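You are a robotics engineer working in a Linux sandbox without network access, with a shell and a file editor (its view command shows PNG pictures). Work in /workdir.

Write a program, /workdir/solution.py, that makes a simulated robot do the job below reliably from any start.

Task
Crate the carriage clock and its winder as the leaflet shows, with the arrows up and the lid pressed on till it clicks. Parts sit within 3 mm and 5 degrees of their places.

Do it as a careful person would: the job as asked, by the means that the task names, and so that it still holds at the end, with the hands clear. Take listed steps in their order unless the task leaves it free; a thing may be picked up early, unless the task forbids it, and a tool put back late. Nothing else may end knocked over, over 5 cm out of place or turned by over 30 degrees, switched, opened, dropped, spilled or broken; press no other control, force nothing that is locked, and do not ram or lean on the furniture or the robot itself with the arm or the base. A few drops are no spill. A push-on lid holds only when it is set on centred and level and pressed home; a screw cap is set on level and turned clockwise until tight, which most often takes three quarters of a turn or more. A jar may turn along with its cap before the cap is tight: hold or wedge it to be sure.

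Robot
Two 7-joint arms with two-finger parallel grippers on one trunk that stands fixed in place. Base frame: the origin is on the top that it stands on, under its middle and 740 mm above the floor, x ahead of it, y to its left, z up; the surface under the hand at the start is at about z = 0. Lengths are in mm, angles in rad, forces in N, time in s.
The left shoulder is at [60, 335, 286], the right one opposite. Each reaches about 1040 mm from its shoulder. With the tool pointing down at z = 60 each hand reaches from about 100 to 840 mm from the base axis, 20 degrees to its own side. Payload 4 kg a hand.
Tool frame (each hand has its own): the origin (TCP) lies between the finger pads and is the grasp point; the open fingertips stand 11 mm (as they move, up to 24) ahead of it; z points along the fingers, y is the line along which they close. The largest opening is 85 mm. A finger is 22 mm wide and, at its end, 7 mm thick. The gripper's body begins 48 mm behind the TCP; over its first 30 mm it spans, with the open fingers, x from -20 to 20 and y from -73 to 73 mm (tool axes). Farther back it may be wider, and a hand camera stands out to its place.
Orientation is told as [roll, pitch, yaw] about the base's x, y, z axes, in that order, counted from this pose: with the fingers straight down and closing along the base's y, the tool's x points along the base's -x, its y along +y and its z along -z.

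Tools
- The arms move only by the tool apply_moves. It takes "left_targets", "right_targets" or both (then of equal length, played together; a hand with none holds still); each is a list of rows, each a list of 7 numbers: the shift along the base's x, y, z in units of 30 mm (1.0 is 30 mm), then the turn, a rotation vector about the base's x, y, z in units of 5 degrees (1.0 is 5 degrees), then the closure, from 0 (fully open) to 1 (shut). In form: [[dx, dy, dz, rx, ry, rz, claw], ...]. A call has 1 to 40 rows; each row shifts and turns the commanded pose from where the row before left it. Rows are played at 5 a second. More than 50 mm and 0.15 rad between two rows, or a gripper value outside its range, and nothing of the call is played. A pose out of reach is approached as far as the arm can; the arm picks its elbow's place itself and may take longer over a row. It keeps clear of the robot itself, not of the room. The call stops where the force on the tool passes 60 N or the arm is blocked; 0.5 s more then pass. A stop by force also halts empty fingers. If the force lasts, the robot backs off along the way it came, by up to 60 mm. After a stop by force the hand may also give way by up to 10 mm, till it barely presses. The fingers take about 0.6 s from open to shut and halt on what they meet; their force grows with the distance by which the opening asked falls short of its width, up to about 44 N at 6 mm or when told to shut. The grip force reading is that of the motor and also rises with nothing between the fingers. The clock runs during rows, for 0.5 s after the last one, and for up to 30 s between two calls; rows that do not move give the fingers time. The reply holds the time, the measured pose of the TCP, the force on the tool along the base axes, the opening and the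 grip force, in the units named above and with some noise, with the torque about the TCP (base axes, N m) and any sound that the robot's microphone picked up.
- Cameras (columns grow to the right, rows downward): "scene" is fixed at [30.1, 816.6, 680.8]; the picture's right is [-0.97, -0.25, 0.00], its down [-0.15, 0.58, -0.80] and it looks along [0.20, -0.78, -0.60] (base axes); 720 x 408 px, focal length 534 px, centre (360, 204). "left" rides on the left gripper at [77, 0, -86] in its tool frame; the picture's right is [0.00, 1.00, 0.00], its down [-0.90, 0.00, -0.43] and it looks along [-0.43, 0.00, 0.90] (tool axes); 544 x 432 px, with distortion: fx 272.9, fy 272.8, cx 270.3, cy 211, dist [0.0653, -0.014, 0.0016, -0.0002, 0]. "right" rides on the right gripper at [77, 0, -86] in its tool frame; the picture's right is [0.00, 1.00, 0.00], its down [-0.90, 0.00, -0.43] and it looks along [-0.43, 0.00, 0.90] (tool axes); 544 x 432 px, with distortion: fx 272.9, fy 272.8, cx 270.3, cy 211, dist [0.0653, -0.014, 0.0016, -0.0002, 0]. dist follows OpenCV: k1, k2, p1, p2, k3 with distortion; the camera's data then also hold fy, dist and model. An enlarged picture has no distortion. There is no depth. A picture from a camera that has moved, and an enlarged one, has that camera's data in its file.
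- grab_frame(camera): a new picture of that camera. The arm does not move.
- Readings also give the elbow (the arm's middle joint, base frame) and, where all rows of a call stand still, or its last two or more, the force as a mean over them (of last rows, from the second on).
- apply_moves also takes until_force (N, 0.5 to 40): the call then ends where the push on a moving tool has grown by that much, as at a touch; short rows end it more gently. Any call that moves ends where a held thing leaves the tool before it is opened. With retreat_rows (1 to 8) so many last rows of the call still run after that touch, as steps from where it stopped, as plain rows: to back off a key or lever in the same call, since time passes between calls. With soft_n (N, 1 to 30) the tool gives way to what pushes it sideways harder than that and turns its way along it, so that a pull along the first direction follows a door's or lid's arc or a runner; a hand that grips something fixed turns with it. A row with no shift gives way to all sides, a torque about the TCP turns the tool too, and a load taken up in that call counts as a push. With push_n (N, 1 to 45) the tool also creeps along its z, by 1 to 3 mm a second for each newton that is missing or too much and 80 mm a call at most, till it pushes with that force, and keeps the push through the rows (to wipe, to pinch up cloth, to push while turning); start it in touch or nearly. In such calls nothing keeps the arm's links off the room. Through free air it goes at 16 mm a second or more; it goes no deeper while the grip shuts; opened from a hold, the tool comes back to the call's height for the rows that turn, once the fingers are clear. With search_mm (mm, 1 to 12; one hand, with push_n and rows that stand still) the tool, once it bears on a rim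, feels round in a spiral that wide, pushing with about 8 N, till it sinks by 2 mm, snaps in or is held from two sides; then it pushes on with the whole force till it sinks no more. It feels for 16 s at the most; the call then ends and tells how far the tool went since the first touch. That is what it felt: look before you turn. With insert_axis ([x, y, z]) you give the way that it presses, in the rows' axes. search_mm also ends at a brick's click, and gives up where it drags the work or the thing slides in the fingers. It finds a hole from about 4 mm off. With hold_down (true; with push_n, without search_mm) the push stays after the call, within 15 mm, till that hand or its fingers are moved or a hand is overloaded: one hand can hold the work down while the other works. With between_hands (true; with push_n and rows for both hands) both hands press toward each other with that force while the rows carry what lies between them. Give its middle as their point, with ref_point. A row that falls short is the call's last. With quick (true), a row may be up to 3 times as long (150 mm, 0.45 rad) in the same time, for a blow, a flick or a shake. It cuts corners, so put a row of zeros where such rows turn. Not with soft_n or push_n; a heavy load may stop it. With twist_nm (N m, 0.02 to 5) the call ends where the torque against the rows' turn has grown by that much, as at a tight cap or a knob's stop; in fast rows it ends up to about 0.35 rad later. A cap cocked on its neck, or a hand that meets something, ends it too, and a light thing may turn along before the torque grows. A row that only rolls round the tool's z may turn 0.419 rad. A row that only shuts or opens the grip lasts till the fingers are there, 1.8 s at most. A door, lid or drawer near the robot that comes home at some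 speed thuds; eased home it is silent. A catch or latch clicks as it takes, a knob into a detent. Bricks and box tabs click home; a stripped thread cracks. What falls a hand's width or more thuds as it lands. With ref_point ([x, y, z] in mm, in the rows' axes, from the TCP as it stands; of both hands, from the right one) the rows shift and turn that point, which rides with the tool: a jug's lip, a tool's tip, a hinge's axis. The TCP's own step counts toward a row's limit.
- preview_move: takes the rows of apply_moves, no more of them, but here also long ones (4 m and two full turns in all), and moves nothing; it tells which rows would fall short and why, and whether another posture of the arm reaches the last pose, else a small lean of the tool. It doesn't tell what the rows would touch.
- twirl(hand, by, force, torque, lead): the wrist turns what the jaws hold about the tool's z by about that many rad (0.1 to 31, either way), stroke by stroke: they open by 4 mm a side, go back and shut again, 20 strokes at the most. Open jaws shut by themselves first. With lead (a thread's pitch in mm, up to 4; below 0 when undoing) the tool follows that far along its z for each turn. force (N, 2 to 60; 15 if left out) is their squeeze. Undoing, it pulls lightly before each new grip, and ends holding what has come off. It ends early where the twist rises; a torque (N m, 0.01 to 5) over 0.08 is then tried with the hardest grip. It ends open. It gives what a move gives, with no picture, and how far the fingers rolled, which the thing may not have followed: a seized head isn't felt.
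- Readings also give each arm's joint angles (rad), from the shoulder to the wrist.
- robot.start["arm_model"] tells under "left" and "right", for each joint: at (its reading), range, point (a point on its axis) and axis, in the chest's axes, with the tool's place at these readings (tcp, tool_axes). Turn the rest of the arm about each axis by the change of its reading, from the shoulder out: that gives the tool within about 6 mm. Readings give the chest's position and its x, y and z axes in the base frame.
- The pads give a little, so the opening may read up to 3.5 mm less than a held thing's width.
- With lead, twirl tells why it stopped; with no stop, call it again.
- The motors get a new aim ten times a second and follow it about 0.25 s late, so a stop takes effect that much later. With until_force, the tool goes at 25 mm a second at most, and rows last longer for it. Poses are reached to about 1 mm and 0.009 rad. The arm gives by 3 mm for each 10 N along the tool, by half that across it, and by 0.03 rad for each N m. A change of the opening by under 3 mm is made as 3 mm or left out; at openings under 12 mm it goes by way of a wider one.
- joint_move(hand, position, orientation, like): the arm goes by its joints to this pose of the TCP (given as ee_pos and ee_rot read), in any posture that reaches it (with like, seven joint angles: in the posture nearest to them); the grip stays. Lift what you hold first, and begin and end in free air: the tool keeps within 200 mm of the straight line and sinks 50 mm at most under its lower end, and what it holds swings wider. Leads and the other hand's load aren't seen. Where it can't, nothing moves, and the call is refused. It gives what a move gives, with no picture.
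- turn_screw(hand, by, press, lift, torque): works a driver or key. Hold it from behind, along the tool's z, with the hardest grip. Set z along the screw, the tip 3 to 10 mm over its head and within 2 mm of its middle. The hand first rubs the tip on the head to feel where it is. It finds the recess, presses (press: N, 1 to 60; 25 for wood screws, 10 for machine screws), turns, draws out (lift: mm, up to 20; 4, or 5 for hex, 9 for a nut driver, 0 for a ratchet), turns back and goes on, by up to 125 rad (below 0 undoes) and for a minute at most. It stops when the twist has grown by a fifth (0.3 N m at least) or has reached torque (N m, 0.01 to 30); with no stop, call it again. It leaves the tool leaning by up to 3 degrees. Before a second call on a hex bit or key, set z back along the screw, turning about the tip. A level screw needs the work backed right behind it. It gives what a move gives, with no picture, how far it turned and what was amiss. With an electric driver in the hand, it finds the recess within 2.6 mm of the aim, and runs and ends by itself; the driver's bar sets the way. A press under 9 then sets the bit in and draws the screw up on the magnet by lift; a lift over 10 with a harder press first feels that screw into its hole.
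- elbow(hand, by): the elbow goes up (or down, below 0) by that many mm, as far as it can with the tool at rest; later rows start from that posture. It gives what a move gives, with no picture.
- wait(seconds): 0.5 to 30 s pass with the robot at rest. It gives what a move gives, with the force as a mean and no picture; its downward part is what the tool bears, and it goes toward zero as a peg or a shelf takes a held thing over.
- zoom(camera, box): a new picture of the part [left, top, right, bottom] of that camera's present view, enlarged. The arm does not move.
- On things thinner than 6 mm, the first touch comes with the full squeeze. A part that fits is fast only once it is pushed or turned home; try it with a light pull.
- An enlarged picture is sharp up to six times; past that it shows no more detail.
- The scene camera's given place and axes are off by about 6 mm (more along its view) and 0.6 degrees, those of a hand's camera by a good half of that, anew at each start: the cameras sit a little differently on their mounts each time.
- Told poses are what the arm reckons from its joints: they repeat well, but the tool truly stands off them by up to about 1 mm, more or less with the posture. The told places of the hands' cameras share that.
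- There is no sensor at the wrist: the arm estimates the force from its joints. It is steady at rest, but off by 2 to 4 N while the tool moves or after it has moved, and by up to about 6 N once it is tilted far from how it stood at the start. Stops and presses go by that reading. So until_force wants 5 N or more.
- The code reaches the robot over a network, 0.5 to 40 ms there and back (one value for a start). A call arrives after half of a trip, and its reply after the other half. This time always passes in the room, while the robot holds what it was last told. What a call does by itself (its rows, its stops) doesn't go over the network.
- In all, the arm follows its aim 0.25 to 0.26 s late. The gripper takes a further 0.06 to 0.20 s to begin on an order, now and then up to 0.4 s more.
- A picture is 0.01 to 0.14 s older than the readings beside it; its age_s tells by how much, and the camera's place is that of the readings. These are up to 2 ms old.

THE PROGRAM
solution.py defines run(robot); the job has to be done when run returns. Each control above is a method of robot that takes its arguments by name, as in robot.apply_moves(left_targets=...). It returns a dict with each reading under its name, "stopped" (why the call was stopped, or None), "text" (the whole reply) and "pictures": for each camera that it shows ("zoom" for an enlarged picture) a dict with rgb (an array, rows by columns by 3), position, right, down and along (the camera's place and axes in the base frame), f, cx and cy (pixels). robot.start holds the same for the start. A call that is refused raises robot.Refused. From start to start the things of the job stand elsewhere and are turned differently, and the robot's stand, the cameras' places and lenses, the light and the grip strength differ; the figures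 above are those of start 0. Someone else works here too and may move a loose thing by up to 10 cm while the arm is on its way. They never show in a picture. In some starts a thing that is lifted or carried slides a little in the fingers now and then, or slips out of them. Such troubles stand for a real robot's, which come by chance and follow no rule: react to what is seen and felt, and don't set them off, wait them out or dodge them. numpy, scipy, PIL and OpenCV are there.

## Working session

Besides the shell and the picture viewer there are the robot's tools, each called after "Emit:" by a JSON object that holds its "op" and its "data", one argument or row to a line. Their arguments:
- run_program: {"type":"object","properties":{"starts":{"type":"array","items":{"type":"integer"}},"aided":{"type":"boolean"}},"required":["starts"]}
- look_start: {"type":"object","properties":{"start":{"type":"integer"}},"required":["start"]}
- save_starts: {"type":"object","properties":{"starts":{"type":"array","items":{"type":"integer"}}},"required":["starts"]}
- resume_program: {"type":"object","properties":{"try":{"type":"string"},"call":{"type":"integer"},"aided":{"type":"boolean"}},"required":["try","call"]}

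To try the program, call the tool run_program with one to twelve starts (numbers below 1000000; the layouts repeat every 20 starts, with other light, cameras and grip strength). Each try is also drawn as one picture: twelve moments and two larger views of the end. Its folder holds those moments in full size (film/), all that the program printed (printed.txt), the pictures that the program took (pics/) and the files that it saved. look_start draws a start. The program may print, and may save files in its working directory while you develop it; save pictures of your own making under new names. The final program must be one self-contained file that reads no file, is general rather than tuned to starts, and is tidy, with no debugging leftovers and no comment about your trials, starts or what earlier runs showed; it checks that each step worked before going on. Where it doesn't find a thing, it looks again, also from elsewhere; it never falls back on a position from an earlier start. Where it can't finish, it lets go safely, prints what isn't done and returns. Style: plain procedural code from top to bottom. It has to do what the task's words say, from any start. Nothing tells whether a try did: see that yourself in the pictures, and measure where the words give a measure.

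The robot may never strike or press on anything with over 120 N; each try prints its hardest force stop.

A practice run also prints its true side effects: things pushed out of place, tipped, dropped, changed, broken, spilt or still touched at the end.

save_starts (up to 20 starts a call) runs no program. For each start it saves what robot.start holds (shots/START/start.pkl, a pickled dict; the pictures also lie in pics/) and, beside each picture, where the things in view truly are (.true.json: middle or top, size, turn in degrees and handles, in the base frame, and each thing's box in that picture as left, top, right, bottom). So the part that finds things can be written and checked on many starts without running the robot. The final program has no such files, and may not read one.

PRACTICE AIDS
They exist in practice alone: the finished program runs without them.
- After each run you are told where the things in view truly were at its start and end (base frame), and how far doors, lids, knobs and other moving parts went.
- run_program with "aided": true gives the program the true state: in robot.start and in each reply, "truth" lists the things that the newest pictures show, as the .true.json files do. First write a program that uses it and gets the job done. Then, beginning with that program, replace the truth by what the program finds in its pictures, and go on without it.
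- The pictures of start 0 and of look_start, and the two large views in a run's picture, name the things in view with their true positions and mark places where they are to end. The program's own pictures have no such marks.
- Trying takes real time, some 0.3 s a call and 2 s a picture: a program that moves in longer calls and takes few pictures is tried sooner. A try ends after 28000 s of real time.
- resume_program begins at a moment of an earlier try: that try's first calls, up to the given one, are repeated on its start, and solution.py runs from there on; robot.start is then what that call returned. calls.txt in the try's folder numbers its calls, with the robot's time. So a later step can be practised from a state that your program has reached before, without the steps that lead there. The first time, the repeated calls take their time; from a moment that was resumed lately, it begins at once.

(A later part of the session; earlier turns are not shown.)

Emit:
{"op": "run_program", "data": {
  "starts": [120,121,123,124,125,130,133,134,135,137]
}}

```text
start 120: the program ran to its end; ended at 625 s after 488 calls; force stops 0; side effects: none; picture: runs/039_start120/film.png
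truly, at the start (base frame, mm): foam bed middle [290.0, 240.0, 29.0], turned -90.0 degrees; carriage clock middle [430.0, 413.0, 50.0], turned 91.0 degrees; clock winder middle [200.0, 375.0, 43.0], turned -90.0 degrees; foam cap middle [152.0, 8.0, 26.0], turned 36.0 degrees; corner post middle [385.0, 200.0, 78.0], turned -90.0 degrees; corner post middle [385.0, 265.0, 78.0], turned -90.0 degrees; corner post middle [385.0, 330.0, 78.0], turned -90.0 degrees; corner post middle [385.0, 395.0, 78.0], turned -90.0 degrees; long panel middle [400.0, -180.0, 61.0], turned -90.0 degrees; short panel middle [400.0, -325.0, 61.0], turned -90.0 degrees; long panel middle [345.0, -180.0, 61.0], turned -90.0 degrees; short panel middle [345.0, -325.0, 61.0], turned -90.0 degrees; crate lid middle [225.0, -333.0, 31.0], turned -139.0 degrees; crate base middle [285.0, 30.0, 37.0], turned -90.0 degrees; crate job board middle [285.0, 30.0, 15.0], turned -90.0 degrees; crate leaflet middle [561.0, 32.0, 133.0], turned -92.0 degrees
truly, at the end (base frame, mm): foam bed middle [285.0, 30.0, 69.0], turned -90.0 degrees; carriage clock middle [285.0, 30.0, 100.0], turned -89.0 degrees; corner post middle [328.0, -42.0, 90.0], turned -90.0 degrees; corner post middle [328.0, 102.0, 90.0], turned -90.0 degrees; corner post middle [242.0, -42.0, 90.0], turned -90.0 degrees; corner post middle [242.0, 102.0, 90.0], turned -180.0 degrees; long panel middle [242.0, 30.0, 101.0], turned -90.0 degrees; short panel middle [284.0, -42.0, 101.0], turned 0.0 degrees; long panel middle [328.0, 30.0, 101.0], turned -90.0 degrees; crate lid middle [285.0, 30.0, 158.0], turned -90.0 degrees; orange t-shirt middle [271.0, -571.0, 32.0], its own corners (two of the hem, then the upper outer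 ends) [[186.0, -585.0, 2.0], [263.0, -567.0, 1.0], [319.0, -669.0, 1.0], [214.0, -497.0, 1.0]], the middle of its top edge [361.0, -599.0, 2.0], 20% lying open; towel middle [272.0, 686.0, 21.0], its own corners [[236.0, 659.0, 3.0], [322.0, 581.0, 3.0], [301.0, 842.0, 5.0], [138.0, 687.0, 4.0]], 30% lying open
The clock is crated and the lid is on.
bed:p winder:p clock:p cap:p p1:p p2:p p3:p p4:p far:p near:p left:p right:p lid:p t 625 pics 154 cpu 22

start 121: the program ran to its end; ended at 612 s after 480 calls; force stops 0; side effects: none; picture: runs/039_start121/film.png
truly, at the start (base frame, mm): foam bed middle [306.0, -12.0, 29.0], turned -125.0 degrees; carriage clock middle [431.0, 213.0, 50.0], turned -34.0 degrees; clock winder middle [250.0, 125.0, 43.0], turned -90.0 degrees; foam cap middle [148.0, -35.0, 20.0], turned -34.0 degrees; corner post middle [435.0, -50.0, 78.0], turned -90.0 degrees; corner post middle [435.0, 15.0, 78.0], turned -90.0 degrees; corner post middle [435.0, 80.0, 78.0], turned -90.0 degrees; corner post middle [435.0, 145.0, 78.0], turned -90.0 degrees; long panel middle [450.0, -430.0, 61.0], turned -90.0 degrees; short panel middle [450.0, -575.0, 61.0], turned -90.0 degrees; long panel middle [395.0, -430.0, 61.0], turned -90.0 degrees; short panel middle [395.0, -575.0, 61.0], turned -90.0 degrees; crate lid middle [218.0, -487.0, 31.0], turned 48.0 degrees; crate leaflet middle [614.0, -219.0, 133.0], turned -89.0 degrees; crate base middle [335.0, -220.0, 37.0], turned -90.0 degrees; crate job board middle [335.0, -220.0, 15.0], turned -90.0 degrees
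truly, at the end (base frame, mm): foam bed middle [335.0, -220.0, 69.0], turned -90.0 degrees; carriage clock middle [336.0, -220.0, 100.0], turned -89.0 degrees; corner post middle [378.0, -292.0, 90.0], turned -90.0 degrees; corner post middle [378.0, -147.0, 90.0], turned -90.0 degrees; corner post middle [292.0, -292.0, 90.0], turned -90.0 degrees; corner post middle [292.0, -147.0, 90.0], turned -90.0 degrees; long panel middle [292.0, -220.0, 101.0], turned -90.0 degrees; short panel middle [335.0, -292.0, 101.0], turned 0.0 degrees; long panel middle [379.0, -220.0, 101.0], turned -90.0 degrees; crate lid middle [335.0, -220.0, 158.0], turned 90.0 degrees; towel middle [322.0, 436.0, 21.0], its own corners [[286.0, 409.0, 3.0], [371.0, 331.0, 3.0], [350.0, 593.0, 5.0], [188.0, 437.0, 4.0]], 30% lying open; orange t-shirt middle [321.0, -820.0, 32.0], its own corners (two of the hem, then the upper outer ends) [[236.0, -835.0, 2.0], [313.0, -817.0, 1.0], [369.0, -919.0, 1.0], [264.0, -747.0, 1.0]], the middle of its top edge [411.0, -848.0, 2.0], 20% lying open
The clock is crated and the lid is on.
bed:p winder:p clock:p cap:p p1:p p2:p p3:p p4:p far:p near:p left:p right:p lid:p t 612 pics 154 cpu 23

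start 123: the program ran to its end; ended at 777 s after 562 calls; force stops 0; side effects: none; picture: runs/039_start123/film.png
truly, at the start (base frame, mm): foam bed middle [340.0, 240.0, 29.0], turned -90.0 degrees; carriage clock middle [551.0, 387.0, 20.0], turned -100.0 degrees; clock winder middle [250.0, 375.0, 43.0], turned -90.0 degrees; foam cap middle [164.0, 136.0, 22.0], turned -169.0 degrees; corner post middle [435.0, 200.0, 78.0], turned -90.0 degrees; corner post middle [435.0, 265.0, 78.0], turned -90.0 degrees; corner post middle [435.0, 330.0, 78.0], turned -90.0 degrees; corner post middle [435.0, 395.0, 78.0], turned -90.0 degrees; long panel middle [450.0, -180.0, 61.0], turned -90.0 degrees; short panel middle [450.0, -325.0, 61.0], turned -90.0 degrees; long panel middle [395.0, -180.0, 61.0], turned -90.0 degrees; short panel middle [395.0, -325.0, 61.0], turned -90.0 degrees; crate lid middle [278.0, -278.0, 31.0], turned 165.0 degrees; crate leaflet middle [616.0, -52.0, 133.0], turned -90.0 degrees; crate base middle [335.0, 30.0, 37.0], turned -90.0 degrees; crate job board middle [335.0, 30.0, 15.0], turned -90.0 degrees
truly, at the end (base frame, mm): foam bed middle [335.0, 30.0, 69.0], turned -90.0 degrees; carriage clock middle [336.0, 30.0, 100.0], turned -89.0 degrees; clock winder middle [336.0, -17.0, 89.0], turned -90.0 degrees; foam cap middle [336.0, 31.0, 135.0], turned 90.0 degrees; corner post middle [378.0, -42.0, 90.0], turned -90.0 degrees; corner post middle [378.0, 102.0, 90.0], turned -90.0 degrees; corner post middle [292.0, -42.0, 90.0], turned 180.0 degrees; corner post middle [292.0, 102.0, 90.0], turned -90.0 degrees; long panel middle [293.0, 29.0, 101.0], turned -90.0 degrees; short panel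 middle [334.0, -43.0, 101.0], turned 0.0 degrees; long panel middle [378.0, 29.0, 101.0], turned -90.0 degrees; short panel middle [335.0, 101.0, 101.0], turned 0.0 degrees; crate lid middle [335.0, 30.0, 158.0], turned -90.0 degrees; orange t-shirt middle [321.0, -570.0, 32.0], its own corners (two of the hem, then the upper outer ends) [[236.0, -585.0, 2.0], [313.0, -567.0, 1.0], [369.0, -669.0, 1.0], [264.0, -497.0, 1.0]], the middle of its top edge [411.0, -598.0, 2.0], 20% lying open; towel middle [322.0, 686.0, 21.0], its own corners [[286.0, 659.0, 3.0], [371.0, 581.0, 3.0], [350.0, 843.0, 5.0], [188.0, 687.0, 4.0]], 30% lying open
The clock is crated and the lid is on.
bed:p winder:p clock:l clock:l clock:p cap:p p1:p p2:p p3:l p3:p p4:p far:p near:p left:p right:p lid:p t 777 pics 177 cpu 33

start 124: the program ran to its end; ended at 672 s after 494 calls; force stops 0; side effects: none; picture: runs/039_start124/film.png
truly, at the start (base frame, mm): foam bed middle [340.0, 290.0, 29.0], turned -90.0 degrees; carriage clock middle [334.0, 393.0, 50.0], turned 157.0 degrees; clock winder middle [250.0, 425.0, 43.0], turned -90.0 degrees; foam cap middle [208.0, 203.0, 26.0], turned -97.0 degrees; corner post middle [435.0, 250.0, 78.0], turned -90.0 degrees; corner post middle [435.0, 315.0, 78.0], turned -90.0 degrees; corner post middle [435.0, 380.0, 78.0], turned -90.0 degrees; corner post middle [435.0, 445.0, 78.0], turned -90.0 degrees; long panel middle [450.0, -130.0, 61.0], turned -90.0 degrees; short panel middle [450.0, -275.0, 61.0], turned -90.0 degrees; long panel middle [395.0, -130.0, 61.0], turned -90.0 degrees; short panel middle [395.0, -275.0, 61.0], turned -90.0 degrees; crate lid middle [281.0, -294.0, 31.0], turned -86.0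 degrees; crate leaflet middle [608.0, 88.0, 133.0], turned -89.0 degrees; crate base middle [335.0, 80.0, 37.0], turned -90.0 degrees; crate job board middle [335.0, 80.0, 15.0], turned -90.0 degrees
truly, at the end (base frame, mm): foam bed middle [335.0, 80.0, 69.0], turned -90.0 degrees; carriage clock middle [335.0, 79.0, 100.0], turned -90.0 degrees; corner post middle [378.0, 8.0, 90.0], turned -90.0 degrees; corner post middle [378.0, 152.0, 90.0], turned -90.0 degrees; corner post middle [292.0, 8.0, 90.0], turned -180.0 degrees; corner post middle [292.0, 152.0, 90.0], turned 180.0 degrees; long panel middle [292.0, 80.0, 101.0], turned -90.0 degrees; short panel middle [335.0, 8.0, 101.0], turned 0.0 degrees; crate lid middle [335.0, 80.0, 158.0], turned -90.0 degrees; orange t-shirt middle [321.0, -521.0, 32.0], its own corners (two of the hem, then the upper outer ends) [[236.0, -535.0, 2.0], [313.0, -517.0, 1.0], [369.0, -619.0, 1.0], [264.0, -447.0, 1.0]], the middle of its top edge [411.0, -549.0, 2.0], 20% lying open; towel middle [322.0, 736.0, 21.0], its own corners [[286.0, 709.0, 3.0], [372.0, 631.0, 3.0], [351.0, 892.0, 5.0], [188.0, 737.0, 4.0]], 30% lying open
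The clock is crated and the lid is on.
bed:p winder:p clock:a clock:p cap:p p1:p p2:p p3:p p4:p far:p near:p left:p right:p lid:p t 672 pics 158 cpu 20

start 125: the program ran to its end; ended at 778 s after 547 calls; force stops 0; side effects: none; picture: runs/039_start125/film.png
truly, at the start (base frame, mm): foam bed middle [273.0, 256.0, 29.0], turned 50.0 degrees; carriage clock middle [329.0, 538.0, 20.0], turned -13.0 degrees; clock winder middle [200.0, 375.0, 43.0], turned -90.0 degrees; corner post middle [385.0, 200.0, 78.0], turned -90.0 degrees; corner post middle [385.0, 265.0, 78.0], turned -90.0 degrees; corner post middle [385.0, 330.0, 78.0], turned -90.0 degrees; corner post middle [385.0, 395.0, 78.0], turned -90.0 degrees; long panel middle [400.0, -180.0, 61.0], turned -90.0 degrees; short panel middle [400.0, -325.0, 61.0], turned -90.0 degrees; long panel middle [345.0, -180.0, 61.0], turned -90.0 degrees; short panel middle [345.0, -325.0, 61.0], turned -90.0 degrees; crate lid middle [214.0, -331.0, 31.0], turned -64.0 degrees; crate base middle [285.0, 30.0, 37.0], turned -90.0 degrees; crate leaflet middle [556.0, 32.0, 133.0], turned -91.0 degrees; crate job board middle [285.0, 30.0, 15.0], turned -90.0 degrees
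truly, at the end (base frame, mm): foam bed middle [286.0, 30.0, 69.0], turned -90.0 degrees; carriage clock middle [286.0, 31.0, 100.0], turned -90.0 degrees; corner post middle [328.0, -42.0, 90.0], turned -90.0 degrees; corner post middle [328.0, 102.0, 90.0], turned -90.0 degrees; corner post middle [242.0, -42.0, 90.0], turned -90.0 degrees; corner post middle [242.0, 102.0, 90.0], turned -90.0 degrees; long panel middle [243.0, 29.0, 101.0], turned -90.0 degrees; short panel middle [285.0, 102.0, 101.0], turned 0.0 degrees; crate lid middle [285.0, 30.0, 158.0], turned -90.0 degrees; orange t-shirt middle [271.0, -571.0, 32.0], its own corners (two of the hem, then the upper outer ends) [[186.0, -585.0, 2.0], [263.0, -567.0, 1.0], [319.0, -669.0, 1.0], [214.0, -497.0, 1.0]], the middle of its top edge [361.0, -599.0, 2.0], 20% lying open; towel middle [273.0, 686.0, 21.0], its own corners [[236.0, 659.0, 3.0], [322.0, 582.0, 3.0], [301.0, 842.0, 5.0], [138.0, 687.0, 4.0]], 30% lying open
The clock is crated and the lid is on.
bed:p winder:p clock:l clock:l clock:p cap:p p1:p p2:p p3:p p4:p far:p near:p left:p right:p lid:p t 778 pics 171 cpu 35

start 130: the program ran to its end; ended at 654 s after 493 calls; force stops 0; side effects: none; picture: runs/039_start130/film.png
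truly, at the start (base frame, mm): foam bed middle [360.0, 407.0, 29.0], turned 110.0 degrees; carriage clock middle [386.0, 520.0, 50.0], turned 104.0 degrees; clock winder middle [250.0, 525.0, 43.0], turned -90.0 degrees; foam cap middle [192.0, 369.0, 26.0], turned -102.0 degrees; corner post middle [435.0, 350.0, 78.0], turned -90.0 degrees; corner post middle [435.0, 415.0, 78.0], turned -90.0 degrees; corner post middle [435.0, 480.0, 78.0], turned -90.0 degrees; corner post middle [435.0, 545.0, 78.0], turned -90.0 degrees; long panel middle [450.0, -30.0, 61.0], turned -90.0 degrees; short panel middle [450.0, -175.0, 61.0], turned -90.0 degrees; long panel middle [395.0, -30.0, 61.0], turned -90.0 degrees; short panel middle [395.0, -175.0, 61.0], turned -90.0 degrees; crate lid middle [215.0, -144.0, 31.0], turned 48.0 degrees; crate leaflet middle [615.0, 180.0, 133.0], turned -90.0 degrees; crate base middle [335.0, 180.0, 37.0], turned -90.0 degrees; crate job board middle [335.0, 180.0, 15.0], turned -90.0 degrees
truly, at the end (base frame, mm): foam bed middle [335.0, 180.0, 69.0], turned -89.0 degrees; carriage clock middle [336.0, 180.0, 100.0], turned -89.0 degrees; clock winder middle [336.0, 133.0, 89.0], turned -90.0 degrees; foam cap middle [336.0, 181.0, 135.0], turned -89.0 degrees; corner post middle [378.0, 108.0, 90.0], turned -90.0 degrees; corner post middle [378.0, 252.0, 90.0], turned -90.0 degrees; corner post middle [292.0, 108.0, 90.0], turned 180.0 degrees; corner post middle [292.0, 252.0, 90.0], turned -180.0 degrees; long panel middle [292.0, 180.0, 101.0], turned -90.0 degrees; long panel middle [378.0, 179.0, 101.0], turned -90.0 degrees; short panel middle [335.0, 252.0, 101.0], turned 0.0 degrees; crate lid middle [335.0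, 180.0, 158.0], turned 90.0 degrees; orange t-shirt middle [321.0, -420.0, 32.0], its own corners (two of the hem, then the upper outer ends) [[236.0, -435.0, 2.0], [313.0, -417.0, 1.0], [369.0, -519.0, 1.0], [264.0, -347.0, 1.0]], the middle of its top edge [411.0, -448.0, 2.0], 20% lying open; towel middle [322.0, 836.0, 21.0], its own corners [[286.0, 809.0, 3.0], [371.0, 731.0, 3.0], [350.0, 993.0, 5.0], [188.0, 837.0, 4.0]], 30% lying open
The clock is crated and the lid is on.
bed:l bed:p winder:p clock:p cap:p p1:p p2:p p3:p p4:p far:p near:p left:p right:p lid:p t 654 pics 161 cpu 23

start 133: the program ran to its end; ended at 669 s after 484 calls; force stops 0; side effects: none; picture: runs/039_start133/film.png
truly, at the start (base frame, mm): foam bed middle [459.0, 39.0, 29.0], turned 89.0 degrees; carriage clock middle [388.0, 240.0, 50.0], turned 90.0 degrees; clock winder middle [250.0, 325.0, 43.0], turned -90.0 degrees; foam cap middle [160.0, -2.0, 20.0], turned 91.0 degrees; corner post middle [435.0, 150.0, 78.0], turned -90.0 degrees; corner post middle [435.0, 215.0, 78.0], turned -90.0 degrees; corner post middle [435.0, 280.0, 78.0], turned -90.0 degrees; corner post middle [435.0, 345.0, 78.0], turned -90.0 degrees; long panel middle [450.0, -230.0, 61.0], turned -90.0 degrees; short panel middle [450.0, -375.0, 61.0], turned -90.0 degrees; long panel middle [395.0, -230.0, 61.0], turned -90.0 degrees; short panel middle [395.0, -375.0, 61.0], turned -90.0 degrees; crate lid middle [257.0, -328.0, 31.0], turned -42.0 degrees; crate base middle [335.0, -20.0, 37.0], turned -90.0 degrees; crate job board middle [335.0, -20.0, 15.0], turned -90.0 degrees; crate leaflet middle [615.0, -20.0, 133.0], turned -90.0 degrees
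truly, at the end (base frame, mm): foam bed middle [335.0, -20.0, 69.0], turned -90.0 degrees; carriage clock middle [336.0, -20.0, 100.0], turned -90.0 degrees; clock winder middle [336.0, -67.0, 89.0], turned -90.0 degrees; corner post middle [378.0, -92.0, 90.0], turned -90.0 degrees; corner post middle [378.0, 52.0, 90.0], turned -90.0 degrees; corner post middle [292.0, -92.0, 90.0], turned -180.0 degrees; corner post middle [292.0, 52.0, 90.0], turned 180.0 degrees; long panel middle [292.0, -20.0, 101.0], turned -90.0 degrees; long panel middle [378.0, -20.0, 101.0], turned -90.0 degrees; crate lid middle [335.0, -20.0, 158.0], turned -90.0 degrees; orange t-shirt middle [321.0, -620.0, 32.0], its own corners (two of the hem, then the upper outer ends) [[236.0, -635.0, 2.0], [313.0, -617.0, 1.0], [369.0, -719.0, 1.0], [264.0, -547.0, 1.0]], the middle of its top edge [411.0, -648.0, 2.0], 20% lying open
The clock is crated and the lid is on.
bed:p winder:p clock:p cap:p p1:p p2:p p3:p p4:p far:p near:p left:p right:p lid:p t 669 pics 156 cpu 24

start 134: the program ran to its end; ended at 739 s after 530 calls; force stops 0; side effects: none; picture: runs/039_start134/film.png
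truly, at the start (base frame, mm): foam bed middle [327.0, 207.0, 29.0], turned 0.0 degrees; carriage clock middle [548.0, 304.0, 20.0], turned 77.0 degrees; clock winder middle [250.0, 325.0, 43.0], turned -90.0 degrees; foam cap middle [190.0, 130.0, 26.0], turned -70.0 degrees; corner post middle [435.0, 150.0, 78.0], turned -90.0 degrees; corner post middle [435.0, 215.0, 78.0], turned -90.0 degrees; corner post middle [435.0, 280.0, 78.0], turned -90.0 degrees; corner post middle [435.0, 345.0, 78.0], turned -90.0 degrees; long panel middle [450.0, -230.0, 61.0], turned -90.0 degrees; short panel middle [450.0, -375.0, 61.0], turned -90.0 degrees; long panel middle [395.0, -230.0, 61.0], turned -90.0 degrees; short panel middle [395.0, -375.0, 61.0], turned -90.0 degrees; crate lid middle [231.0, -350.0, 31.0], turned -16.0 degrees; crate leaflet middle [608.0, 33.0, 133.0], turned -91.0 degrees; crate base middle [335.0, -20.0, 37.0], turned -90.0 degrees; crate job board middle [335.0, -20.0, 15.0], turned -90.0 degrees
truly, at the end (base frame, mm): foam bed middle [335.0, -19.0, 69.0], turned -90.0 degrees; carriage clock middle [334.0, -20.0, 100.0], turned -89.0 degrees; corner post middle [378.0, -92.0, 90.0], turned -90.0 degrees; corner post middle [378.0, 52.0, 90.0], turned -90.0 degrees; corner post middle [292.0, -92.0, 90.0], turned -180.0 degrees; corner post middle [292.0, 52.0, 90.0], turned -180.0 degrees; long panel middle [293.0, -20.0, 101.0], turned -90.0 degrees; long panel middle [378.0, -21.0, 101.0], turned -90.0 degrees; crate lid middle [335.0, -20.0, 158.0], turned 90.0 degrees; orange t-shirt middle [321.0, -620.0, 32.0], its own corners (two of the hem, then the upper outer ends) [[236.0, -635.0, 2.0], [313.0, -617.0, 1.0], [369.0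, -719.0, 1.0], [264.0, -547.0, 1.0]], the middle of its top edge [411.0, -648.0, 2.0], 20% lying open
The clock is crated and the lid is on.
bed:p winder:p clock:l clock:l clock:p cap:p p1:p p2:p p3:p p4:p far:p near:p left:p right:p lid:p t 739 pics 168 cpu 33

start 135: the program ran to its end; ended at 620 s after 476 calls; force stops 0; side effects: none; picture: runs/039_start135/film.png
truly, at the start (base frame, mm): foam bed middle [340.0, -110.0, 29.0], turned -90.0 degrees; carriage clock middle [305.0, 4.0, 50.0], turned 21.0 degrees; clock winder middle [250.0, 25.0, 43.0], turned -90.0 degrees; foam cap middle [142.0, -122.0, 19.0], turned 175.0 degrees; corner post middle [435.0, -150.0, 78.0], turned -90.0 degrees; corner post middle [435.0, -85.0, 78.0], turned -90.0 degrees; corner post middle [435.0, -20.0, 78.0], turned -90.0 degrees; corner post middle [435.0, 45.0, 78.0], turned -90.0 degrees; long panel middle [450.0, -530.0, 61.0], turned -90.0 degrees; short panel middle [450.0, -675.0, 61.0], turned -90.0 degrees; long panel middle [395.0, -530.0, 61.0], turned -90.0 degrees; short panel middle [395.0, -675.0, 61.0], turned -90.0 degrees; crate lid middle [195.0, -577.0, 31.0], turned 75.0 degrees; crate base middle [335.0, -320.0, 37.0], turned -90.0 degrees; crate job board middle [335.0, -320.0, 15.0], turned -90.0 degrees; crate leaflet middle [606.0, -300.0, 133.0], turned -89.0 degrees
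truly, at the end (base frame, mm): foam bed middle [335.0, -321.0, 69.0], turned -90.0 degrees; carriage clock middle [336.0, -321.0, 100.0], turned -90.0 degrees; clock winder middle [335.0, -368.0, 89.0], turned -91.0 degrees; corner post middle [378.0, -392.0, 90.0], turned -90.0 degrees; corner post middle [378.0, -248.0, 90.0], turned -90.0 degrees; corner post middle [292.0, -392.0, 90.0], turned -180.0 degrees; corner post middle [292.0, -248.0, 90.0], turned -90.0 degrees; long panel middle [292.0, -320.0, 101.0], turned -90.0 degrees; short panel middle [336.0, -249.0, 101.0], turned 0.0 degrees; crate lid middle [335.0, -320.0, 158.0], turned 90.0 degrees; towel middle [322.0, 336.0, 21.0], its own corners [[286.0, 309.0, 3.0], [372.0, 231.0, 3.0], [351.0, 492.0, 5.0], [188.0, 337.0, 4.0]], 30% lying open; crate base middle [335.0, -320.0, 37.0], turned -90.0 degrees; crate job board middle [335.0, -320.0, 15.0], turned -90.0 degrees
The clock is crated and the lid is on.
bed:p winder:p clock:p cap:p p1:p p2:p p3:p p4:p far:p near:p left:p right:p lid:p t 620 pics 154 cpu 22

start 137: the program ran to its end; ended at 693 s after 494 calls; force stops 0; side effects: none; picture: runs/039_start137/film.png
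truly, at the start (base frame, mm): foam bed middle [340.0, 290.0, 29.0], turned -90.0 degrees; carriage clock middle [385.0, 484.0, 50.0], turned -97.0 degrees; clock winder middle [250.0, 425.0, 43.0], turned -90.0 degrees; foam cap middle [175.0, 257.0, 24.0], turned -180.0 degrees; corner post middle [435.0, 250.0, 78.0], turned -90.0 degrees; corner post middle [435.0, 315.0, 78.0], turned -90.0 degrees; corner post middle [435.0, 380.0, 78.0], turned -90.0 degrees; corner post middle [435.0, 445.0, 78.0], turned -90.0 degrees; long panel middle [450.0, -130.0, 61.0], turned -90.0 degrees; short panel middle [450.0, -275.0, 61.0], turned -90.0 degrees; long panel middle [395.0, -130.0, 61.0], turned -90.0 degrees; short panel middle [395.0, -275.0, 61.0], turned -90.0 degrees; crate lid middle [279.0, -300.0, 31.0], turned -104.0 degrees; crate leaflet middle [616.0, 60.0, 133.0], turned -90.0 degrees; crate base middle [335.0, 80.0, 37.0], turned -90.0 degrees; crate job board middle [335.0, 80.0, 15.0], turned -90.0 degrees
truly, at the end (base frame, mm): foam bed middle [338.0, 67.0, 79.0], turned -89.0 degrees; carriage clock middle [337.0, 71.0, 110.0], turned -89.0 degrees; clock winder middle [338.0, 24.0, 103.0], turned -98.0 degrees; foam cap middle [337.0, 76.0, 145.0], turned 91.0 degrees; corner post middle [381.0, -2.0, 107.0], turned -89.0 degrees; corner post middle [377.0, 141.0, 93.0], turned -89.0 degrees; corner post middle [295.0, -5.0, 106.0], turned -179.0 degrees; corner post middle [291.0, 139.0, 91.0], turned -179.0 degrees; long panel middle [293.0, 67.0, 110.0], turned -89.0 degrees; short panel middle [450.0, -275.0, 61.0], turned -90.0 degrees; long panel middle [379.0, 70.0, 112.0], turned -89.0 degrees; short panel middle [353.0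, 218.0, 26.0], turned 1.0 degrees; crate lid middle [279.0, -300.0, 31.0], turned -104.0 degrees; orange t-shirt middle [321.0, -521.0, 32.0], its own corners (two of the hem, then the upper outer ends) [[236.0, -535.0, 2.0], [313.0, -517.0, 1.0], [369.0, -619.0, 1.0], [264.0, -447.0, 1.0]], the middle of its top edge [411.0, -549.0, 2.0], 20% lying open; towel middle [322.0, 736.0, 21.0], its own corners [[286.0, 709.0, 3.0], [372.0, 631.0, 3.0], [351.0, 892.0, 5.0], [188.0, 737.0, 4.0]], 30% lying open
Not done, not in place: left panel, right panel, lid
bed:p winder:p clock:p cap:p p1:p p2:p p3:p p4:p far:p near:p left:l left:l left:s left:s left:s left:s left:s left:s left:s left:s t 693 pics 160 cpu 27
```

```bash
cd /workdir; sed -n 500,980p /tmp/core.py
```

```text
    def clear(tools, points):
        away = np.linalg.norm(tools[:, None, :3, 3] - ends[:, :3, 3], axis=2)
        needed = np.min(tight[:, None] + np.maximum(away - 10, 0) / 15, axis=2).clip(None, margin)
        return (clearance(tools, boxes, world) >= needed[0]) & (arm_gaps(points, world) >= needed[1])

    usable = (spare > 0.05) & clear(stops, forward(hand, joints)[1])
    legs = np.abs(joints - joints[:, None]).max(2)
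    costs = np.where(usable & usable[:, None], legs + 0.4, np.inf)
    checked = set()
    while len(checked) < 500:
        lengths, previous = dijkstra(costs, indices=1, return_predecessors=True)
        if np.isinf(lengths[0]):
            break
        path = [0]
        while path[-1] != 1:
            path.append(previous[path[-1]])
        for a, b in itertools.pairwise(path):
            if (a, b) not in checked:
                checked.add((a, b))
                leg = sweep(hand, joints[a], joints[b])
                if leg is None or not clear(*leg).all():
                    costs[a, b] = costs[b, a] = np.inf
                    costs += 0.015 * legs ** 2      # the more ways are barred, the shorter the legs to try
                    break
        else:
            return stops[path[1:]]
    return None


def surroundings(hand):
    """What a hand and its load have to keep clear of."""
    return np.vstack([obstacles([state[hand]['load']]), arm_boxes(other(hand))])


def travel(robot, hand, target):
    """Takes a hand to a pose through free air. Returns whether it got there with what it holds."""
    arm = state[hand]
    if max(apart(arm['at'], target)) < 2:
        return True
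    for margin in (15, 7):
        corners = route(hand, target, surroundings(hand), margin)
        if corners is not None:
            break
    else:
        return False
    for corner in corners:
        try:
            reply = note(robot.joint_move(
                hand=hand, position=corner[:3, 3].tolist(), like=posture(hand, corner[None])[0][0].tolist(),
                orientation=Rotation.from_matrix(corner[:3, :3] @ DOWN).as_euler('xyz').tolist()))
        except robot.Refused:
            return False
        if reply['stopped']:
            return False
    return True


def feasible(hand, tools, gap):
    """Those of some tool poses at which hand and arm stand free, with the joint travel to each."""
    world = obstacles([state[hand]['load']])
    tools = tools[arm_fits(hand, tools, world)]
    tools = tools[clearance(tools, hand_boxes(hand), world) > gap] if len(tools) else tools
    return tools, np.abs(posture(hand, tools)[0] - state[hand]['joints']).max(1) if len(tools) else np.zeros(0)


def park(robot, hand):
    """Swings an arm out to its own side, as far as the room allows."""
    roll = np.clip(state[hand]['joints'][6], -2.7, 2.7)
    tools = forward(hand, TUCKED + [(-heading, 0, 0, 0, 0, 0, roll) for heading in (1.2, 0.9, 0.6, 0.3, 0)])[0]
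    return any(travel(robot, hand, tool) for tool in feasible(hand, tools, 20)[0])


def take_turn(robot, hand):
    """Gets the other arm out of a hand's way."""
    if state['busy'] != hand and park(robot, other(hand)):
        state['busy'] = hand


def draw_back(robot):
    """Brings both hands out from under the shelf, low enough to pass below its edge."""
    for hand, arm in ((hand, state[hand]) for hand in HANDS):
        place = arm['at'][:3, 3]
        if place[0] > 290:
            for x in (place[0], 270):
                shift_hand(robot, hand, pose((x, place[1], 225), arm['at'][:3, :3]), step=35)


# ---------------------------------------------------------------- measuring poses by their edges

def reach_of(eye, rays, boxes):
    """How many of its own lengths each ray from the eye goes before it enters a box."""
    axes = boxes[:, 6:].reshape(-1, 3, 3)
    origin = np.einsum('bj,bjk->bk', eye - boxes[:, :3], axes)
    rays = (rays @ axes.transpose(1, 0, 2).reshape(3, -1)).reshape(len(rays), len(boxes), 3) + 1e-9
    low, high = ((side * boxes[:, 3:6] - origin) / rays for side in SIDES)
    enters, leaves = np.minimum(low, high).max(2), np.maximum(low, high).min(2)
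    return np.where((0 < enters) & (enters < leaves), enters, 1e9).min(1)


def project(view, points):
    """The pixels of points, and their depths."""
    local = carry(inverse(view['at']), points)
    return view['f'] * local[..., :2] / np.maximum(local[..., 2:], 1) + view['centre'], local[..., 2]


def in_picture(view, pixels, border=4):
    return ((pixels > border) & (pixels < np.array(view['rgb'].shape[1::-1]) - 1 - border)).all(-1)


def has_tint(colours, tint, *lustre):
    """Whether colours lie in the ranges of a tint; their brightness counts only if it is given."""
    red, green, blue = np.moveaxis(np.log(colours + 4), -1, 0)
    measures = (red - green, blue - green, *lustre)
    return np.all([(low < measure) & (measure < high) for measure, (low, high) in zip(measures, tint)], axis=0)


def seen_edges(view, shape, frame, blockers):
    """The points of a shape's edges that a view shows, and the edges' directions, with the shape on their left."""
    edges, eye = shape['edges'], view['at'][:3, 3]
    points, radius = carry(frame, edges[:, :3]), edges[:, 9:]
    one, two = edges[:, 3:6] @ frame[:3, :3].T, edges[:, 6:9] @ frame[:3, :3].T
    along, sight = np.cross(one, two), unit(eye - points)
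    facing = np.array([(sight * normal).sum(1) for normal in (one, two)])
    crease = facing.min(0) > 0
    along *= np.sign((np.cross(along, sight) * (one + two)).sum(1, keepdims=True))
    outward = unit(np.cross(along, sight))
    keep = np.where(crease, (facing.min(0) > 0.12) & (radius[:, 0] < 2.5), facing.max(0) > 0.05)
    keep &= in_picture(view, project(view, points)[0])
    own = placed(frame, np.array(shape['solids'])[:, :6])
    keep[keep] = reach_of(eye, (points + 0.3 * (one + two))[keep] - eye, np.vstack([own, blockers])) > 1
    points += radius * (np.where(crease[:, None], unit(one + two), outward) - one - two)
    return points[keep], along[keep]


def displaced(pivot, change):
    """The motion by a shift and a rotation vector, both given in the pivot's frame."""
    return pivot @ pose(change[:3], turn(change[3:])) @ inverse(pivot)


def edge_profiles(view, points, along, pivot, step, count, tint):
    """Across each edge point: the picture's contrast in steps of so many pixels, and how motions move the point."""
    pixels, depth = project(view, points)
    tangent = unit(project(view, points + along)[0] - pixels)
    normal = tangent[:, ::-1] * (1, -1)
    image = cv2.GaussianBlur(view['rgb'], (0, 0), max(0.6 * step, 0.7))
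    line = pixels[:, None] + normal[:, None] * step * np.arange(-count - 1, count + 2)[:, None]
    colours = np.mean([cv2.remap(image, (line + tangent[:, None] * slide).astype(np.float32), None, cv2.INTER_LINEAR,
                                 borderMode=cv2.BORDER_REPLICATE) for slide in (-3, -1.5, 0, 1.5, 3)], axis=0)
    contrast = np.linalg.norm(colours[:, 2:] - colours[:, :-2], axis=2) / (colours.mean((1, 2))[:, None] + 30)
    if tint is WOOD:        # its edges are faint against the crate, so those of other colours are played down
        contrast *= 0.2 + 0.8 * cv2.blur(has_tint(colours[:, 2:], tint).astype(np.float32), (3, 1), anchor=(0, 0))
    rays = np.c_[normal, -(normal * (pixels - view['centre'])).sum(1) / view['f']] * view['f'] / depth[:, None]
    rays = rays @ view['at'][:3, :3].T @ pivot[:3, :3]
    return contrast, np.c_[rays, np.cross(carry(inverse(pivot), points), rays)] / step


def hunt(contrast, slopes, centre):
    """The change, in units of the expected spread, that lays most edge points on contrast."""
    chance, count = np.random.default_rng(0), contrast.shape[1] // 2
    strength = (contrast / (contrast + 0.15)).astype(np.float32)
    best, scatter = np.zeros(6), np.eye(6)
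    for blur in (2.0, 1.2, 0.8, 0.5):
        soft = np.pad(cv2.GaussianBlur(strength, (9, 1), blur), ((0, 0), (1, 1)))
        tries = np.vstack([best, chance.multivariate_normal(best, scatter, 1500)])
        columns = np.clip(np.rint(tries @ slopes.T).astype(int) + count + 1, 0, 2 * count + 2)
        score = soft[np.arange(len(soft)), columns].mean(1) - 0.002 * ((tries + centre) ** 2).sum(1)
        order = np.argsort(-score)
        best, scatter = tries[order[0]], 0.7 * np.cov(tries[order[:40]].T) + 0.02 * scatter
    return best


def nearest_edges(contrast):
    """For each profile, how many steps away its best edge lies, and how clear that is (0 to 1)."""
    count, rows = contrast.shape[1] // 2, np.arange(len(contrast))
    inner = contrast[:, 1:-1]
    peaks = inner * (inner >= contrast[:, :-2]) * (inner > contrast[:, 2:])
    best = np.argmax(peaks * np.exp(-np.linspace(-1.5, 1.5, 2 * count - 1) ** 2), axis=1)
    before, peak, after = (contrast[rows, best + k] for k in range(3))
    offset = best + 1 - count + np.clip(0.5 * (after - before) / (2 * peak - before - after + 1e-9), -0.5, 0.5)
    return offset, np.clip((peaks[rows, best] - 0.03) / 0.09, 0, 1)


def fit(views, shape, frame, spread, blockers, pivot=None, roam=True):
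    """Fits a shape's pose to the edges in some views; unless it may roam, to the nearest edges.

    spread tells how far off the given pose may be, along and about the pivot's axes (mm, degrees).
    Returns the pose, the share of its edge points that the views confirm, and their number.
    """
    pivot = pose(frame[:3, 3]) if pivot is None else pivot
    spread = np.r_[spread[:3], np.radians(spread[3:])]
    change = np.zeros(6)
    for share in (1, 0.4) * roam + (0, 0, 0):
        motion, found = displaced(pivot, change * spread), []
        for view in views:
            points, along = seen_edges(view, shape, motion @ frame, np.vstack([blockers, view['hand']]))
            if len(points) > 3:
                scale = view['f'] / project(view, points)[1].mean()
                reach = 2.5 * scale * (spread[:3].max() + spread[3:].max() * np.linalg.norm(shape['size']) / 4)
                step = max(share * reach / 30, 0.15 * scale, 0.7)
                contrast, slopes = edge_profiles(view, points, along, motion @ pivot, step, 30 if share else 7,
                                                 shape.get('tint'))
                found.append((contrast, slopes * spread))
        if not found:
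            return frame, 0, 0
        contrast, slopes = (np.vstack(column) for column in zip(*found))
        if share:
            change += share * hunt(contrast, share * slopes, change / share if share == 1 else np.zeros(6))
            continue
        offset, clearness = nearest_edges(contrast)
        update = np.zeros(6)
        for width in (3, 1.5, 1):
            weight = clearness / (1 + ((offset - slopes @ update) / width) ** 2) * min(30 / len(offset), 0.5)
            update = np.linalg.solve(slopes.T * weight @ slopes + np.eye(6), slopes.T * weight @ offset - change)
        change += update
    support = np.mean(np.minimum(2 * clearness, 1) * (np.abs(offset - slopes @ update) < 2.5))
    return displaced(pivot, change * spread) @ frame, support, len(offset)


# ---------------------------------------------------------------- finding things

def clues(view, tint, blockers):
    """A reduced copy of a view with maps of its edges by direction, of a tint, and of the blockers' depths."""
    scale = min((view['at'][2, 3] - 20) / view['f'], 1)
    rgb = cv2.GaussianBlur(cv2.resize(view['rgb'], None, fx=scale, fy=scale, interpolation=cv2.INTER_AREA), (0, 0), 0.7)
    small = dict(view, rgb=rgb, f=view['f'] * scale, centre=(view['centre'] + 0.5) * scale - 0.5)
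    down, across = np.gradient(rgb, axis=(0, 1)) / (cv2.blur(rgb.mean(2), (5, 5))[..., None] + 30)
    slopes = [np.linalg.norm(np.cos(a) * down - np.sin(a) * across, axis=2) for a in np.arange(8) * np.pi / 8]
    contrast = np.maximum(slopes - np.roll(slopes, 4, 0) * 1.5, 0)
    small['edges'] = (contrast / (contrast + 0.06)).astype(np.float32)
    lustre = rgb.mean(2) / (cv2.morphologyEx(cv2.medianBlur(rgb.mean(2), 5), cv2.MORPH_OPEN, np.ones((91, 91))) + 10)
    tinted = cv2.morphologyEx(has_tint(rgb, tint, lustre).astype(np.uint8), cv2.MORPH_OPEN, np.ones((2, 2)))
    small['tinted'] = cv2.morphologyEx(tinted, cv2.MORPH_CLOSE, np.ones((41, 41)))
    rays = rays_of(small, np.mgrid[:rgb.shape[1]:4, :rgb.shape[0]:4].T + 1.5)
    depth = reach_of(view['at'][:3, 3], rays.reshape(-1, 3), np.vstack([blockers, view['hand']]))
    small['depth'] = cv2.erode(depth.reshape(rays.shape[:2]), np.ones((3, 3)))
    return small


def rays_of(view, pixels):
    """The directions in which some pixels look, each of depth one."""
    return np.insert((pixels - view['centre']) / view['f'], 2, 1, axis=-1) @ view['at'][:3, :3].T


def likeness(views, shape, frames, blur):
    """How much better than chance the views show a shape's edges and tint at each of some poses."""
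    edges = shape['edges'][np.random.default_rng(0).permutation(len(shape['edges']))[:90]].astype(np.float32)
    total = np.zeros(len(frames))
    for view in views:
        local = (inverse(view['at']) @ frames).astype(np.float32)
        points, one, two = (local[:, :3, :3] @ edges[:, k:k + 3].T for k in (0, 3, 6))
        points += local[:, :3, 3:]
        facing = np.minimum((points * one).sum(1), (points * two).sum(1)) < 0
        along = local[:, :3, :3] @ np.cross(edges[:, 3:6], edges[:, 6:9]).T
        along = along[:, :2] * points[:, 2:] - points[:, :2] * along[:, 2:]
        direction = np.rint(np.arctan2(along[:, 1], along[:, 0]) * 8 / np.pi).astype(int) % 8
        patch = np.ones((2 * int(blur) + 1,) * 2)
        strength = np.array([cv2.GaussianBlur(cv2.dilate(layer, patch), (0, 0), blur) for layer in view['edges']])
        for spots, weight in ((points, 1), (0.8 * points + 0.2 * local[:, :3, 3:], 0.5)):
            pixels = view['f'] * spots[:, :2] / np.maximum(spots[:, 2:], 1) + view['centre'][:, None] + 0.5
            column, row = (np.clip(pixels[:, k], 0, view['rgb'].shape[1 - k] - 1).astype(int) for k in (0, 1))
            seen = facing & (np.abs(pixels - np.stack([column, row], 1)).max(1) < 1) & (spots[:, 2] > 50)
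            seen &= spots[:, 2] < view['depth'][row // 4, column // 4]
            values = strength[direction, row, column] - 0.3 if weight == 1 else view['tinted'][row, column] - 0.6
            total += weight * (values * seen).sum(1) / np.maximum(facing.sum(1), 1)
    return total


def resting(shape, frames):
    """Poses shifted up or down so that the shape rests on the bench, the mat or the crate base."""
    share = np.mgrid[-1:1:9j, -1:1:9j, -1:1:9j].reshape(3, -1).T
    share = share[(np.abs(share) == 1).sum(1) > 1] * shape['size'] / 2
    points, floor, frames = frames[:, :3] @ np.insert(share, 3, 1, 1).T, MAT, frames.copy()
    if state['crate'] is not None:
        x, y, _ = carry(inverse(state['crate']), points.transpose(2, 0, 1)).T
        floor = np.max([(z + h) * (np.abs(x - a) < u) * (np.abs(y - b) < v) for a, b, z, u, v, h in GROUND], axis=0)
    frames[:, 2, 3] += (floor - points[:, 2]).max(1)
    return frames


def scatter_over(views, shape, rest, chance):
    """Poses of a shape, lying in a given way, wherever the views show its tint."""
    frames = [np.zeros((0, 4, 4))]
    for view in views:
        pixels = np.argwhere(view['tinted'])[:, ::-1]
        rays, eye = rays_of(view, pixels), view['at'][:3, 3]
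        rays = rays[(rays[:, 2] < -0.3) & (eye[2] + view['depth'][tuple(pixels.T[::-1] // 4)] * rays[:, 2] < 45)]
        if len(rays) > 30:
            rays = chance.choice(rays, min(2 * len(rays), 9000))
            seeds = np.tile(rest, (len(rays), 1, 1))
            seeds[:, :3, :3] = turn(np.outer(chance.uniform(0, 2 * np.pi, len(rays)), Z)) @ rest[:3, :3]
            seeds[:, :3, 3] = eye + rays * (MAT + 0.7 * np.abs(rest[2, :3]) @ shape['size'] - eye[2]) / rays[:, 2:]
            frames.append(resting(shape, seeds))
    return np.concatenate(frames)


def search(views, shape, blockers):
    """The likeliest pose of a loose thing in some views, and a score: from about 0.25 on it is likely true."""
    chance, small = np.random.default_rng(0), [clues(view, shape['tint'], blockers) for view in views]
    shape, found = shape | shape.get('plain', {}), []
    for rest in shape['rests']:
        frames = scatter_over(small, shape, rest, chance)
        if not len(frames):
            return pose(), 0
        for blur, kept, jitter in ((4, 60, 1), (2.5, 30, 0.6), (1.5, 15, 0.3), (1, 5, 0.15), (0.7, 1, 0)):
            best = frames[np.argsort(-likeness(small, shape, frames, blur))[:kept]]
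            frames = np.repeat(best, 1200 // kept, 0)
            wobble = turn(jitter * chance.normal(0, (0.06, 0.06, 0.13), (len(frames), 3)))
            frames[:, :3, :3] = wobble @ frames[:, :3, :3]
            frames[:, :2, 3] += jitter * chance.normal(0, 6, (len(frames), 2))
            frames = np.concatenate([best, resting(shape, frames)])
        frame, support, count = fit(views, shape, best[0], (3, 3, 2, 2, 2, 2), blockers)
        found.append((support, likeness(small, shape, frame[None], 0.7)[0] / len(views), count, frame))
    support, score, count, frame = max(found, key=lambda entry: entry[0] + entry[1])
    frame[2, 3] += np.clip(resting(shape, frame[None])[0, 2, 3] - frame[2, 3] - 0.5, 0, 2)
    return frame, (score + max(support - 0.6, 0) * min(count / 300, 1)) * (support > shape.get('proof', 0.6))


# ---------------------------------------------------------------- looking

# Spots that the camera aims at to cover the board and the bench round it, in the crate's frame.
SURVEY = [(-290, 20), (-60, -110), (290, -60), (0, 90), (-460, 60), (-330, 190), (-260, -160), (440, 0), (160, -160)]
CONFIRMED = 0.68        # a part counts as seen if the pictures confirm this share of its edges


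def view_from(picture):
    """A picture with its camera's pose, focal length and centre."""
    return dict(rgb=picture['rgb'].astype(np.float32), f=picture['f'], centre=np.array([picture['cx'], picture['cy']]),
                at=pose(picture['position'], np.c_[picture['right'], picture['down'], picture['along']]))


def look(robot, hand, points=None):
    """A picture by a hand's camera, enlarged round some points if any are given."""
    arm = state[hand]
    size = np.array(arm['lens']['rgb'].shape[1::-1])
    low, high = np.zeros(2), size
    if points is not None:
        pixels = project(dict(arm['lens'], at=arm['at'] @ arm['mount']), points)[0].clip(0, size)
        extent = size * np.clip(((np.ptp(pixels, axis=0) + 30) / size).max(), 1 / 6, 1)
        low = np.clip((pixels.min(0) + pixels.max(0) - extent) / 2, 0, size - extent)
        high = low + extent
    picture = robot.zoom(camera=hand, box=np.r_[low, high].astype(int).tolist())['pictures']['zoom']
    fingers = moved(arm['at'][None], gripper(arm['opening'])[1:])[0]
    return dict(view_from(picture), at=arm['at'] @ arm['mount'], hand=fingers)


def finger_marks(half):
    """The edges of the open finger pads and of the pale strips beside them, in the tool frame."""
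    lines = [((11, 1.45, -25), (11, 1.45, 4), X, -Y, 0, 10), ((11, 6.5, -25), (11, 6.5, -4), X, Y, 0, 8),
             ((11, 2, -26.5), (11, 5.5, -26.5), X, -Z, 0, 5), ((-11, 0, -24), (-11, 0, 3), -X, -Y, 0, 10),
             ((-5, 0, 11), (5, 0, 11), Z, -Y, 0, 5), ((11, 1, 11), (11, 5.5, 11), X, Z, 5, 5)]
    edges = np.array([[*(point + half * Y), *one, *two, radius] for start, end, one, two, radius, count in lines
                      for point in np.linspace(start, end, count)])
    mirrored = edges * ([1, -1, 1] * 3 + [1])
    return dict(size=(22, 100, 38), solids=[(0, 0, -300, 1, 1, 1, 0)], edges=np.vstack([edges, mirrored]))


def calibrate(robot, hand):
    """Finds how a hand's camera sits on its mount, from where it sees the open fingers. Returns whether it did."""
    arm = state[hand]
    pads = carry(arm['at'], [(11, 55, -28), (11, -55, -28), (-11, 0, -28), (11, 0, 11)])
    view = dict(look(robot, hand, pads), hand=NOTHING)
    fits = [fit([view], finger_marks(arm['opening'] / 2), pose(offset * view['at'][:3, 2]) @ arm['at'],
                (3.5, 3.5, 3.5, 0.25, 0.25, 0.25), NOTHING, view['at']) for offset in (0, -4, 4, -8, 8, -12, 12)]
    tool, support, _ = max(fits, key=lambda result: result[1])
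    if support > 0.85:
        arm['mount'] = inverse(tool) @ view['at']
    return support > 0.85


def corners_of(name, frame=None, margin=0):
    """The corners of a part's bounding box, lower and upper ones in turn."""
    size = np.array(shape_of(name)['size']) / 2 + margin
    return carry(state['parts'][name] if frame is None else frame, list(itertools.product(*zip(-size, size))))


def go_and_see(robot, points, distance, toward=Z, without=()):
    """Takes a camera to a plain view of some points, from a given side if it can. Returns the hand, or None."""
    middle, blockers, options = points.mean(0), things(without), []
    for hand in HANDS:
        tools = np.array([spin(yaw) @ spin(pitch, Y) @ pose(axes=DOWN)
                          for yaw in range(0, 360, 15) for pitch in (35, 20, 0, -15, -30)])
        cameras = tools @ state[hand]['mount']
        sights = cameras[:, :3, :3] @ unit(np.array([0, -0.25, 1]))
        tools[:, :3, 3] = middle - distance * sights - cameras[:, :3, 3]
        for tool, way in zip(*feasible(hand, tools, 20)):
            eye = (tool @ state[hand]['mount'])[:3, 3]
            hidden = np.mean(reach_of(eye, points - eye, blockers) < 0.97)
            astray = np.linalg.norm(unit(eye - middle) - toward)
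            options.append((0.6 * way + 4 * astray + 3 * hidden + (hand != state['busy']), hand, tool))
    for _, hand, tool in sorted(options, key=lambda option: option[0])[:6]:
        take_turn(robot, hand)
        if travel(robot, hand, tool):
            return hand
    return None


def find_crate(robot):
    """Looks for the crate base, measures it from close by and enters the racked parts. Returns whether it did."""
    shape = shape_of('base')
    for y in (0, -300, 300, -550, 550, -150, 150):
        hand = go_and_see(robot, np.array([(300.0, y, DECK)]), 430)
        frame, score = search([look(robot, hand)], shape, ROBOT) if hand else (None, 0)
        if score > 0.4:
            set_crate(frame)
            hand = go_and_see(robot, corners_of('base')[1::2], 260, without=['base'])
            if hand:
                view = look(robot, hand, corners_of('base', margin=10))
                frame, support, _ = fit([view], shape, state['parts']['base'], (4, 4, 0.7, 0.15, 0.15, 1.5), NOTHING)
                if support > 0.7:
                    set_crate(frame)
                    return True
            state.update(crate=None, parts={})
    return False


def set_crate(base):
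    """Enters the crate's frame, and with it the racks in which the job board keeps its parts."""
    crate = pose((*base[:2, 3], 0)) @ spin(yaw_of(base) % 180 - 180)
    state.update(crate=crate, leaflet=placed(crate @ LEAFLET, [box((0, 0, 0), (600, 12, 300))]))
    state['parts'] = {name: crate @ rack for name, (*_, rack) in PARTS.items() if rack is not None}
    state['parts']['base'] = crate @ PARTS['base'][1]


def find_leaflet(views):
    """Narrows the room kept for the leaflet down to where the views show it."""
    shape, small = KINDS['leaflet'], [clues(view, GREY, NOTHING) for view in views]
    shifts = np.array([pose((x, y, 0)) for x in range(-160, 160, 4) for y in range(-12, 13, 4)])
    frames = state['crate'] @ shifts @ LEAFLET
    best = frames[np.argmax(likeness(small, shape, frames, 2))]
    frame, support, _ = fit(views, shape, best, (4, 4, 1, 1, 0.2, 1), NOTHING)
    if support > 0.5:
        state['leaflet'] = placed(frame, [box((0, 0, 0), (430, 12, 300))])


def survey(robot, names, around=None):
    """Looks over the bench, nearest places first, till some loose things have been seen. Returns the views."""
    spots = [carry(state['crate'], (x, y, 30)) for x, y in SURVEY]
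    if around is not None:
        spots = [np.r_[around[:2], 30]] + sorted(spots, key=lambda spot: np.linalg.norm(spot - around))
    best, views = dict.fromkeys(names, 0.15), []
    for name in names:
        state['parts'].pop(name, None)
    while spots and min(best.values()) < 0.4:
        hand = go_and_see(robot, spots.pop(0)[None], 400)
        if hand is None:
            continue
        views.append(look(robot, hand))
        for name in [name for name in names if best[name] < 0.4]:
            frame, score = search(views[-1:], shape_of(name), things([name]))
            if score > best[name]:
                best[name], state['parts'][name] = score, frame
                if score < 0.4:
                    spots.insert(0, frame[:3, 3])
    return views


def refit(views, name, spread, pivot=None, shape=None, doubt=0.02):
    """Corrects a part's pose from some views, by a long way only on better evidence. Returns whether they show it."""
    best, start, most = CONFIRMED, state['parts'][name], 25
    for rank, wide in enumerate((0, 1, 2, 3.5)):
        if best < 0.98 - (doubt + 0.02) * rank:
            scope = wide * np.array(spread) if wide else [0.6] * 6
            frame, support, count = fit(views, shape or shape_of(name), start, scope, things([name]), pivot, wide > 0)
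            most = max(most, count)
            merit = support * min(1.25 * count / most, 1) - doubt * rank      # a pose that hides edges proves less
            if merit > best:
                best, state['parts'][name] = merit, frame
    return best > CONFIRMED


def faces(view, frame, normal):
    """How squarely a view looks at that side of a pose which has a given normal."""
    return unit(view['at'][:3, 3] - frame[:3, 3]) @ frame[:3, :3] @ normal


def dial_vote(views, frame):
    """From -1 to 1: how well the views bear out that the clock's back is of brass and its dial is not."""
    vote = 0
    for view, side in itertools.product(views, SIDES):
        spots = [(x, 16.3 * side, z) for x in (-15, -5, 5, 15) for z in (-12, -2, 8, 18)]
```

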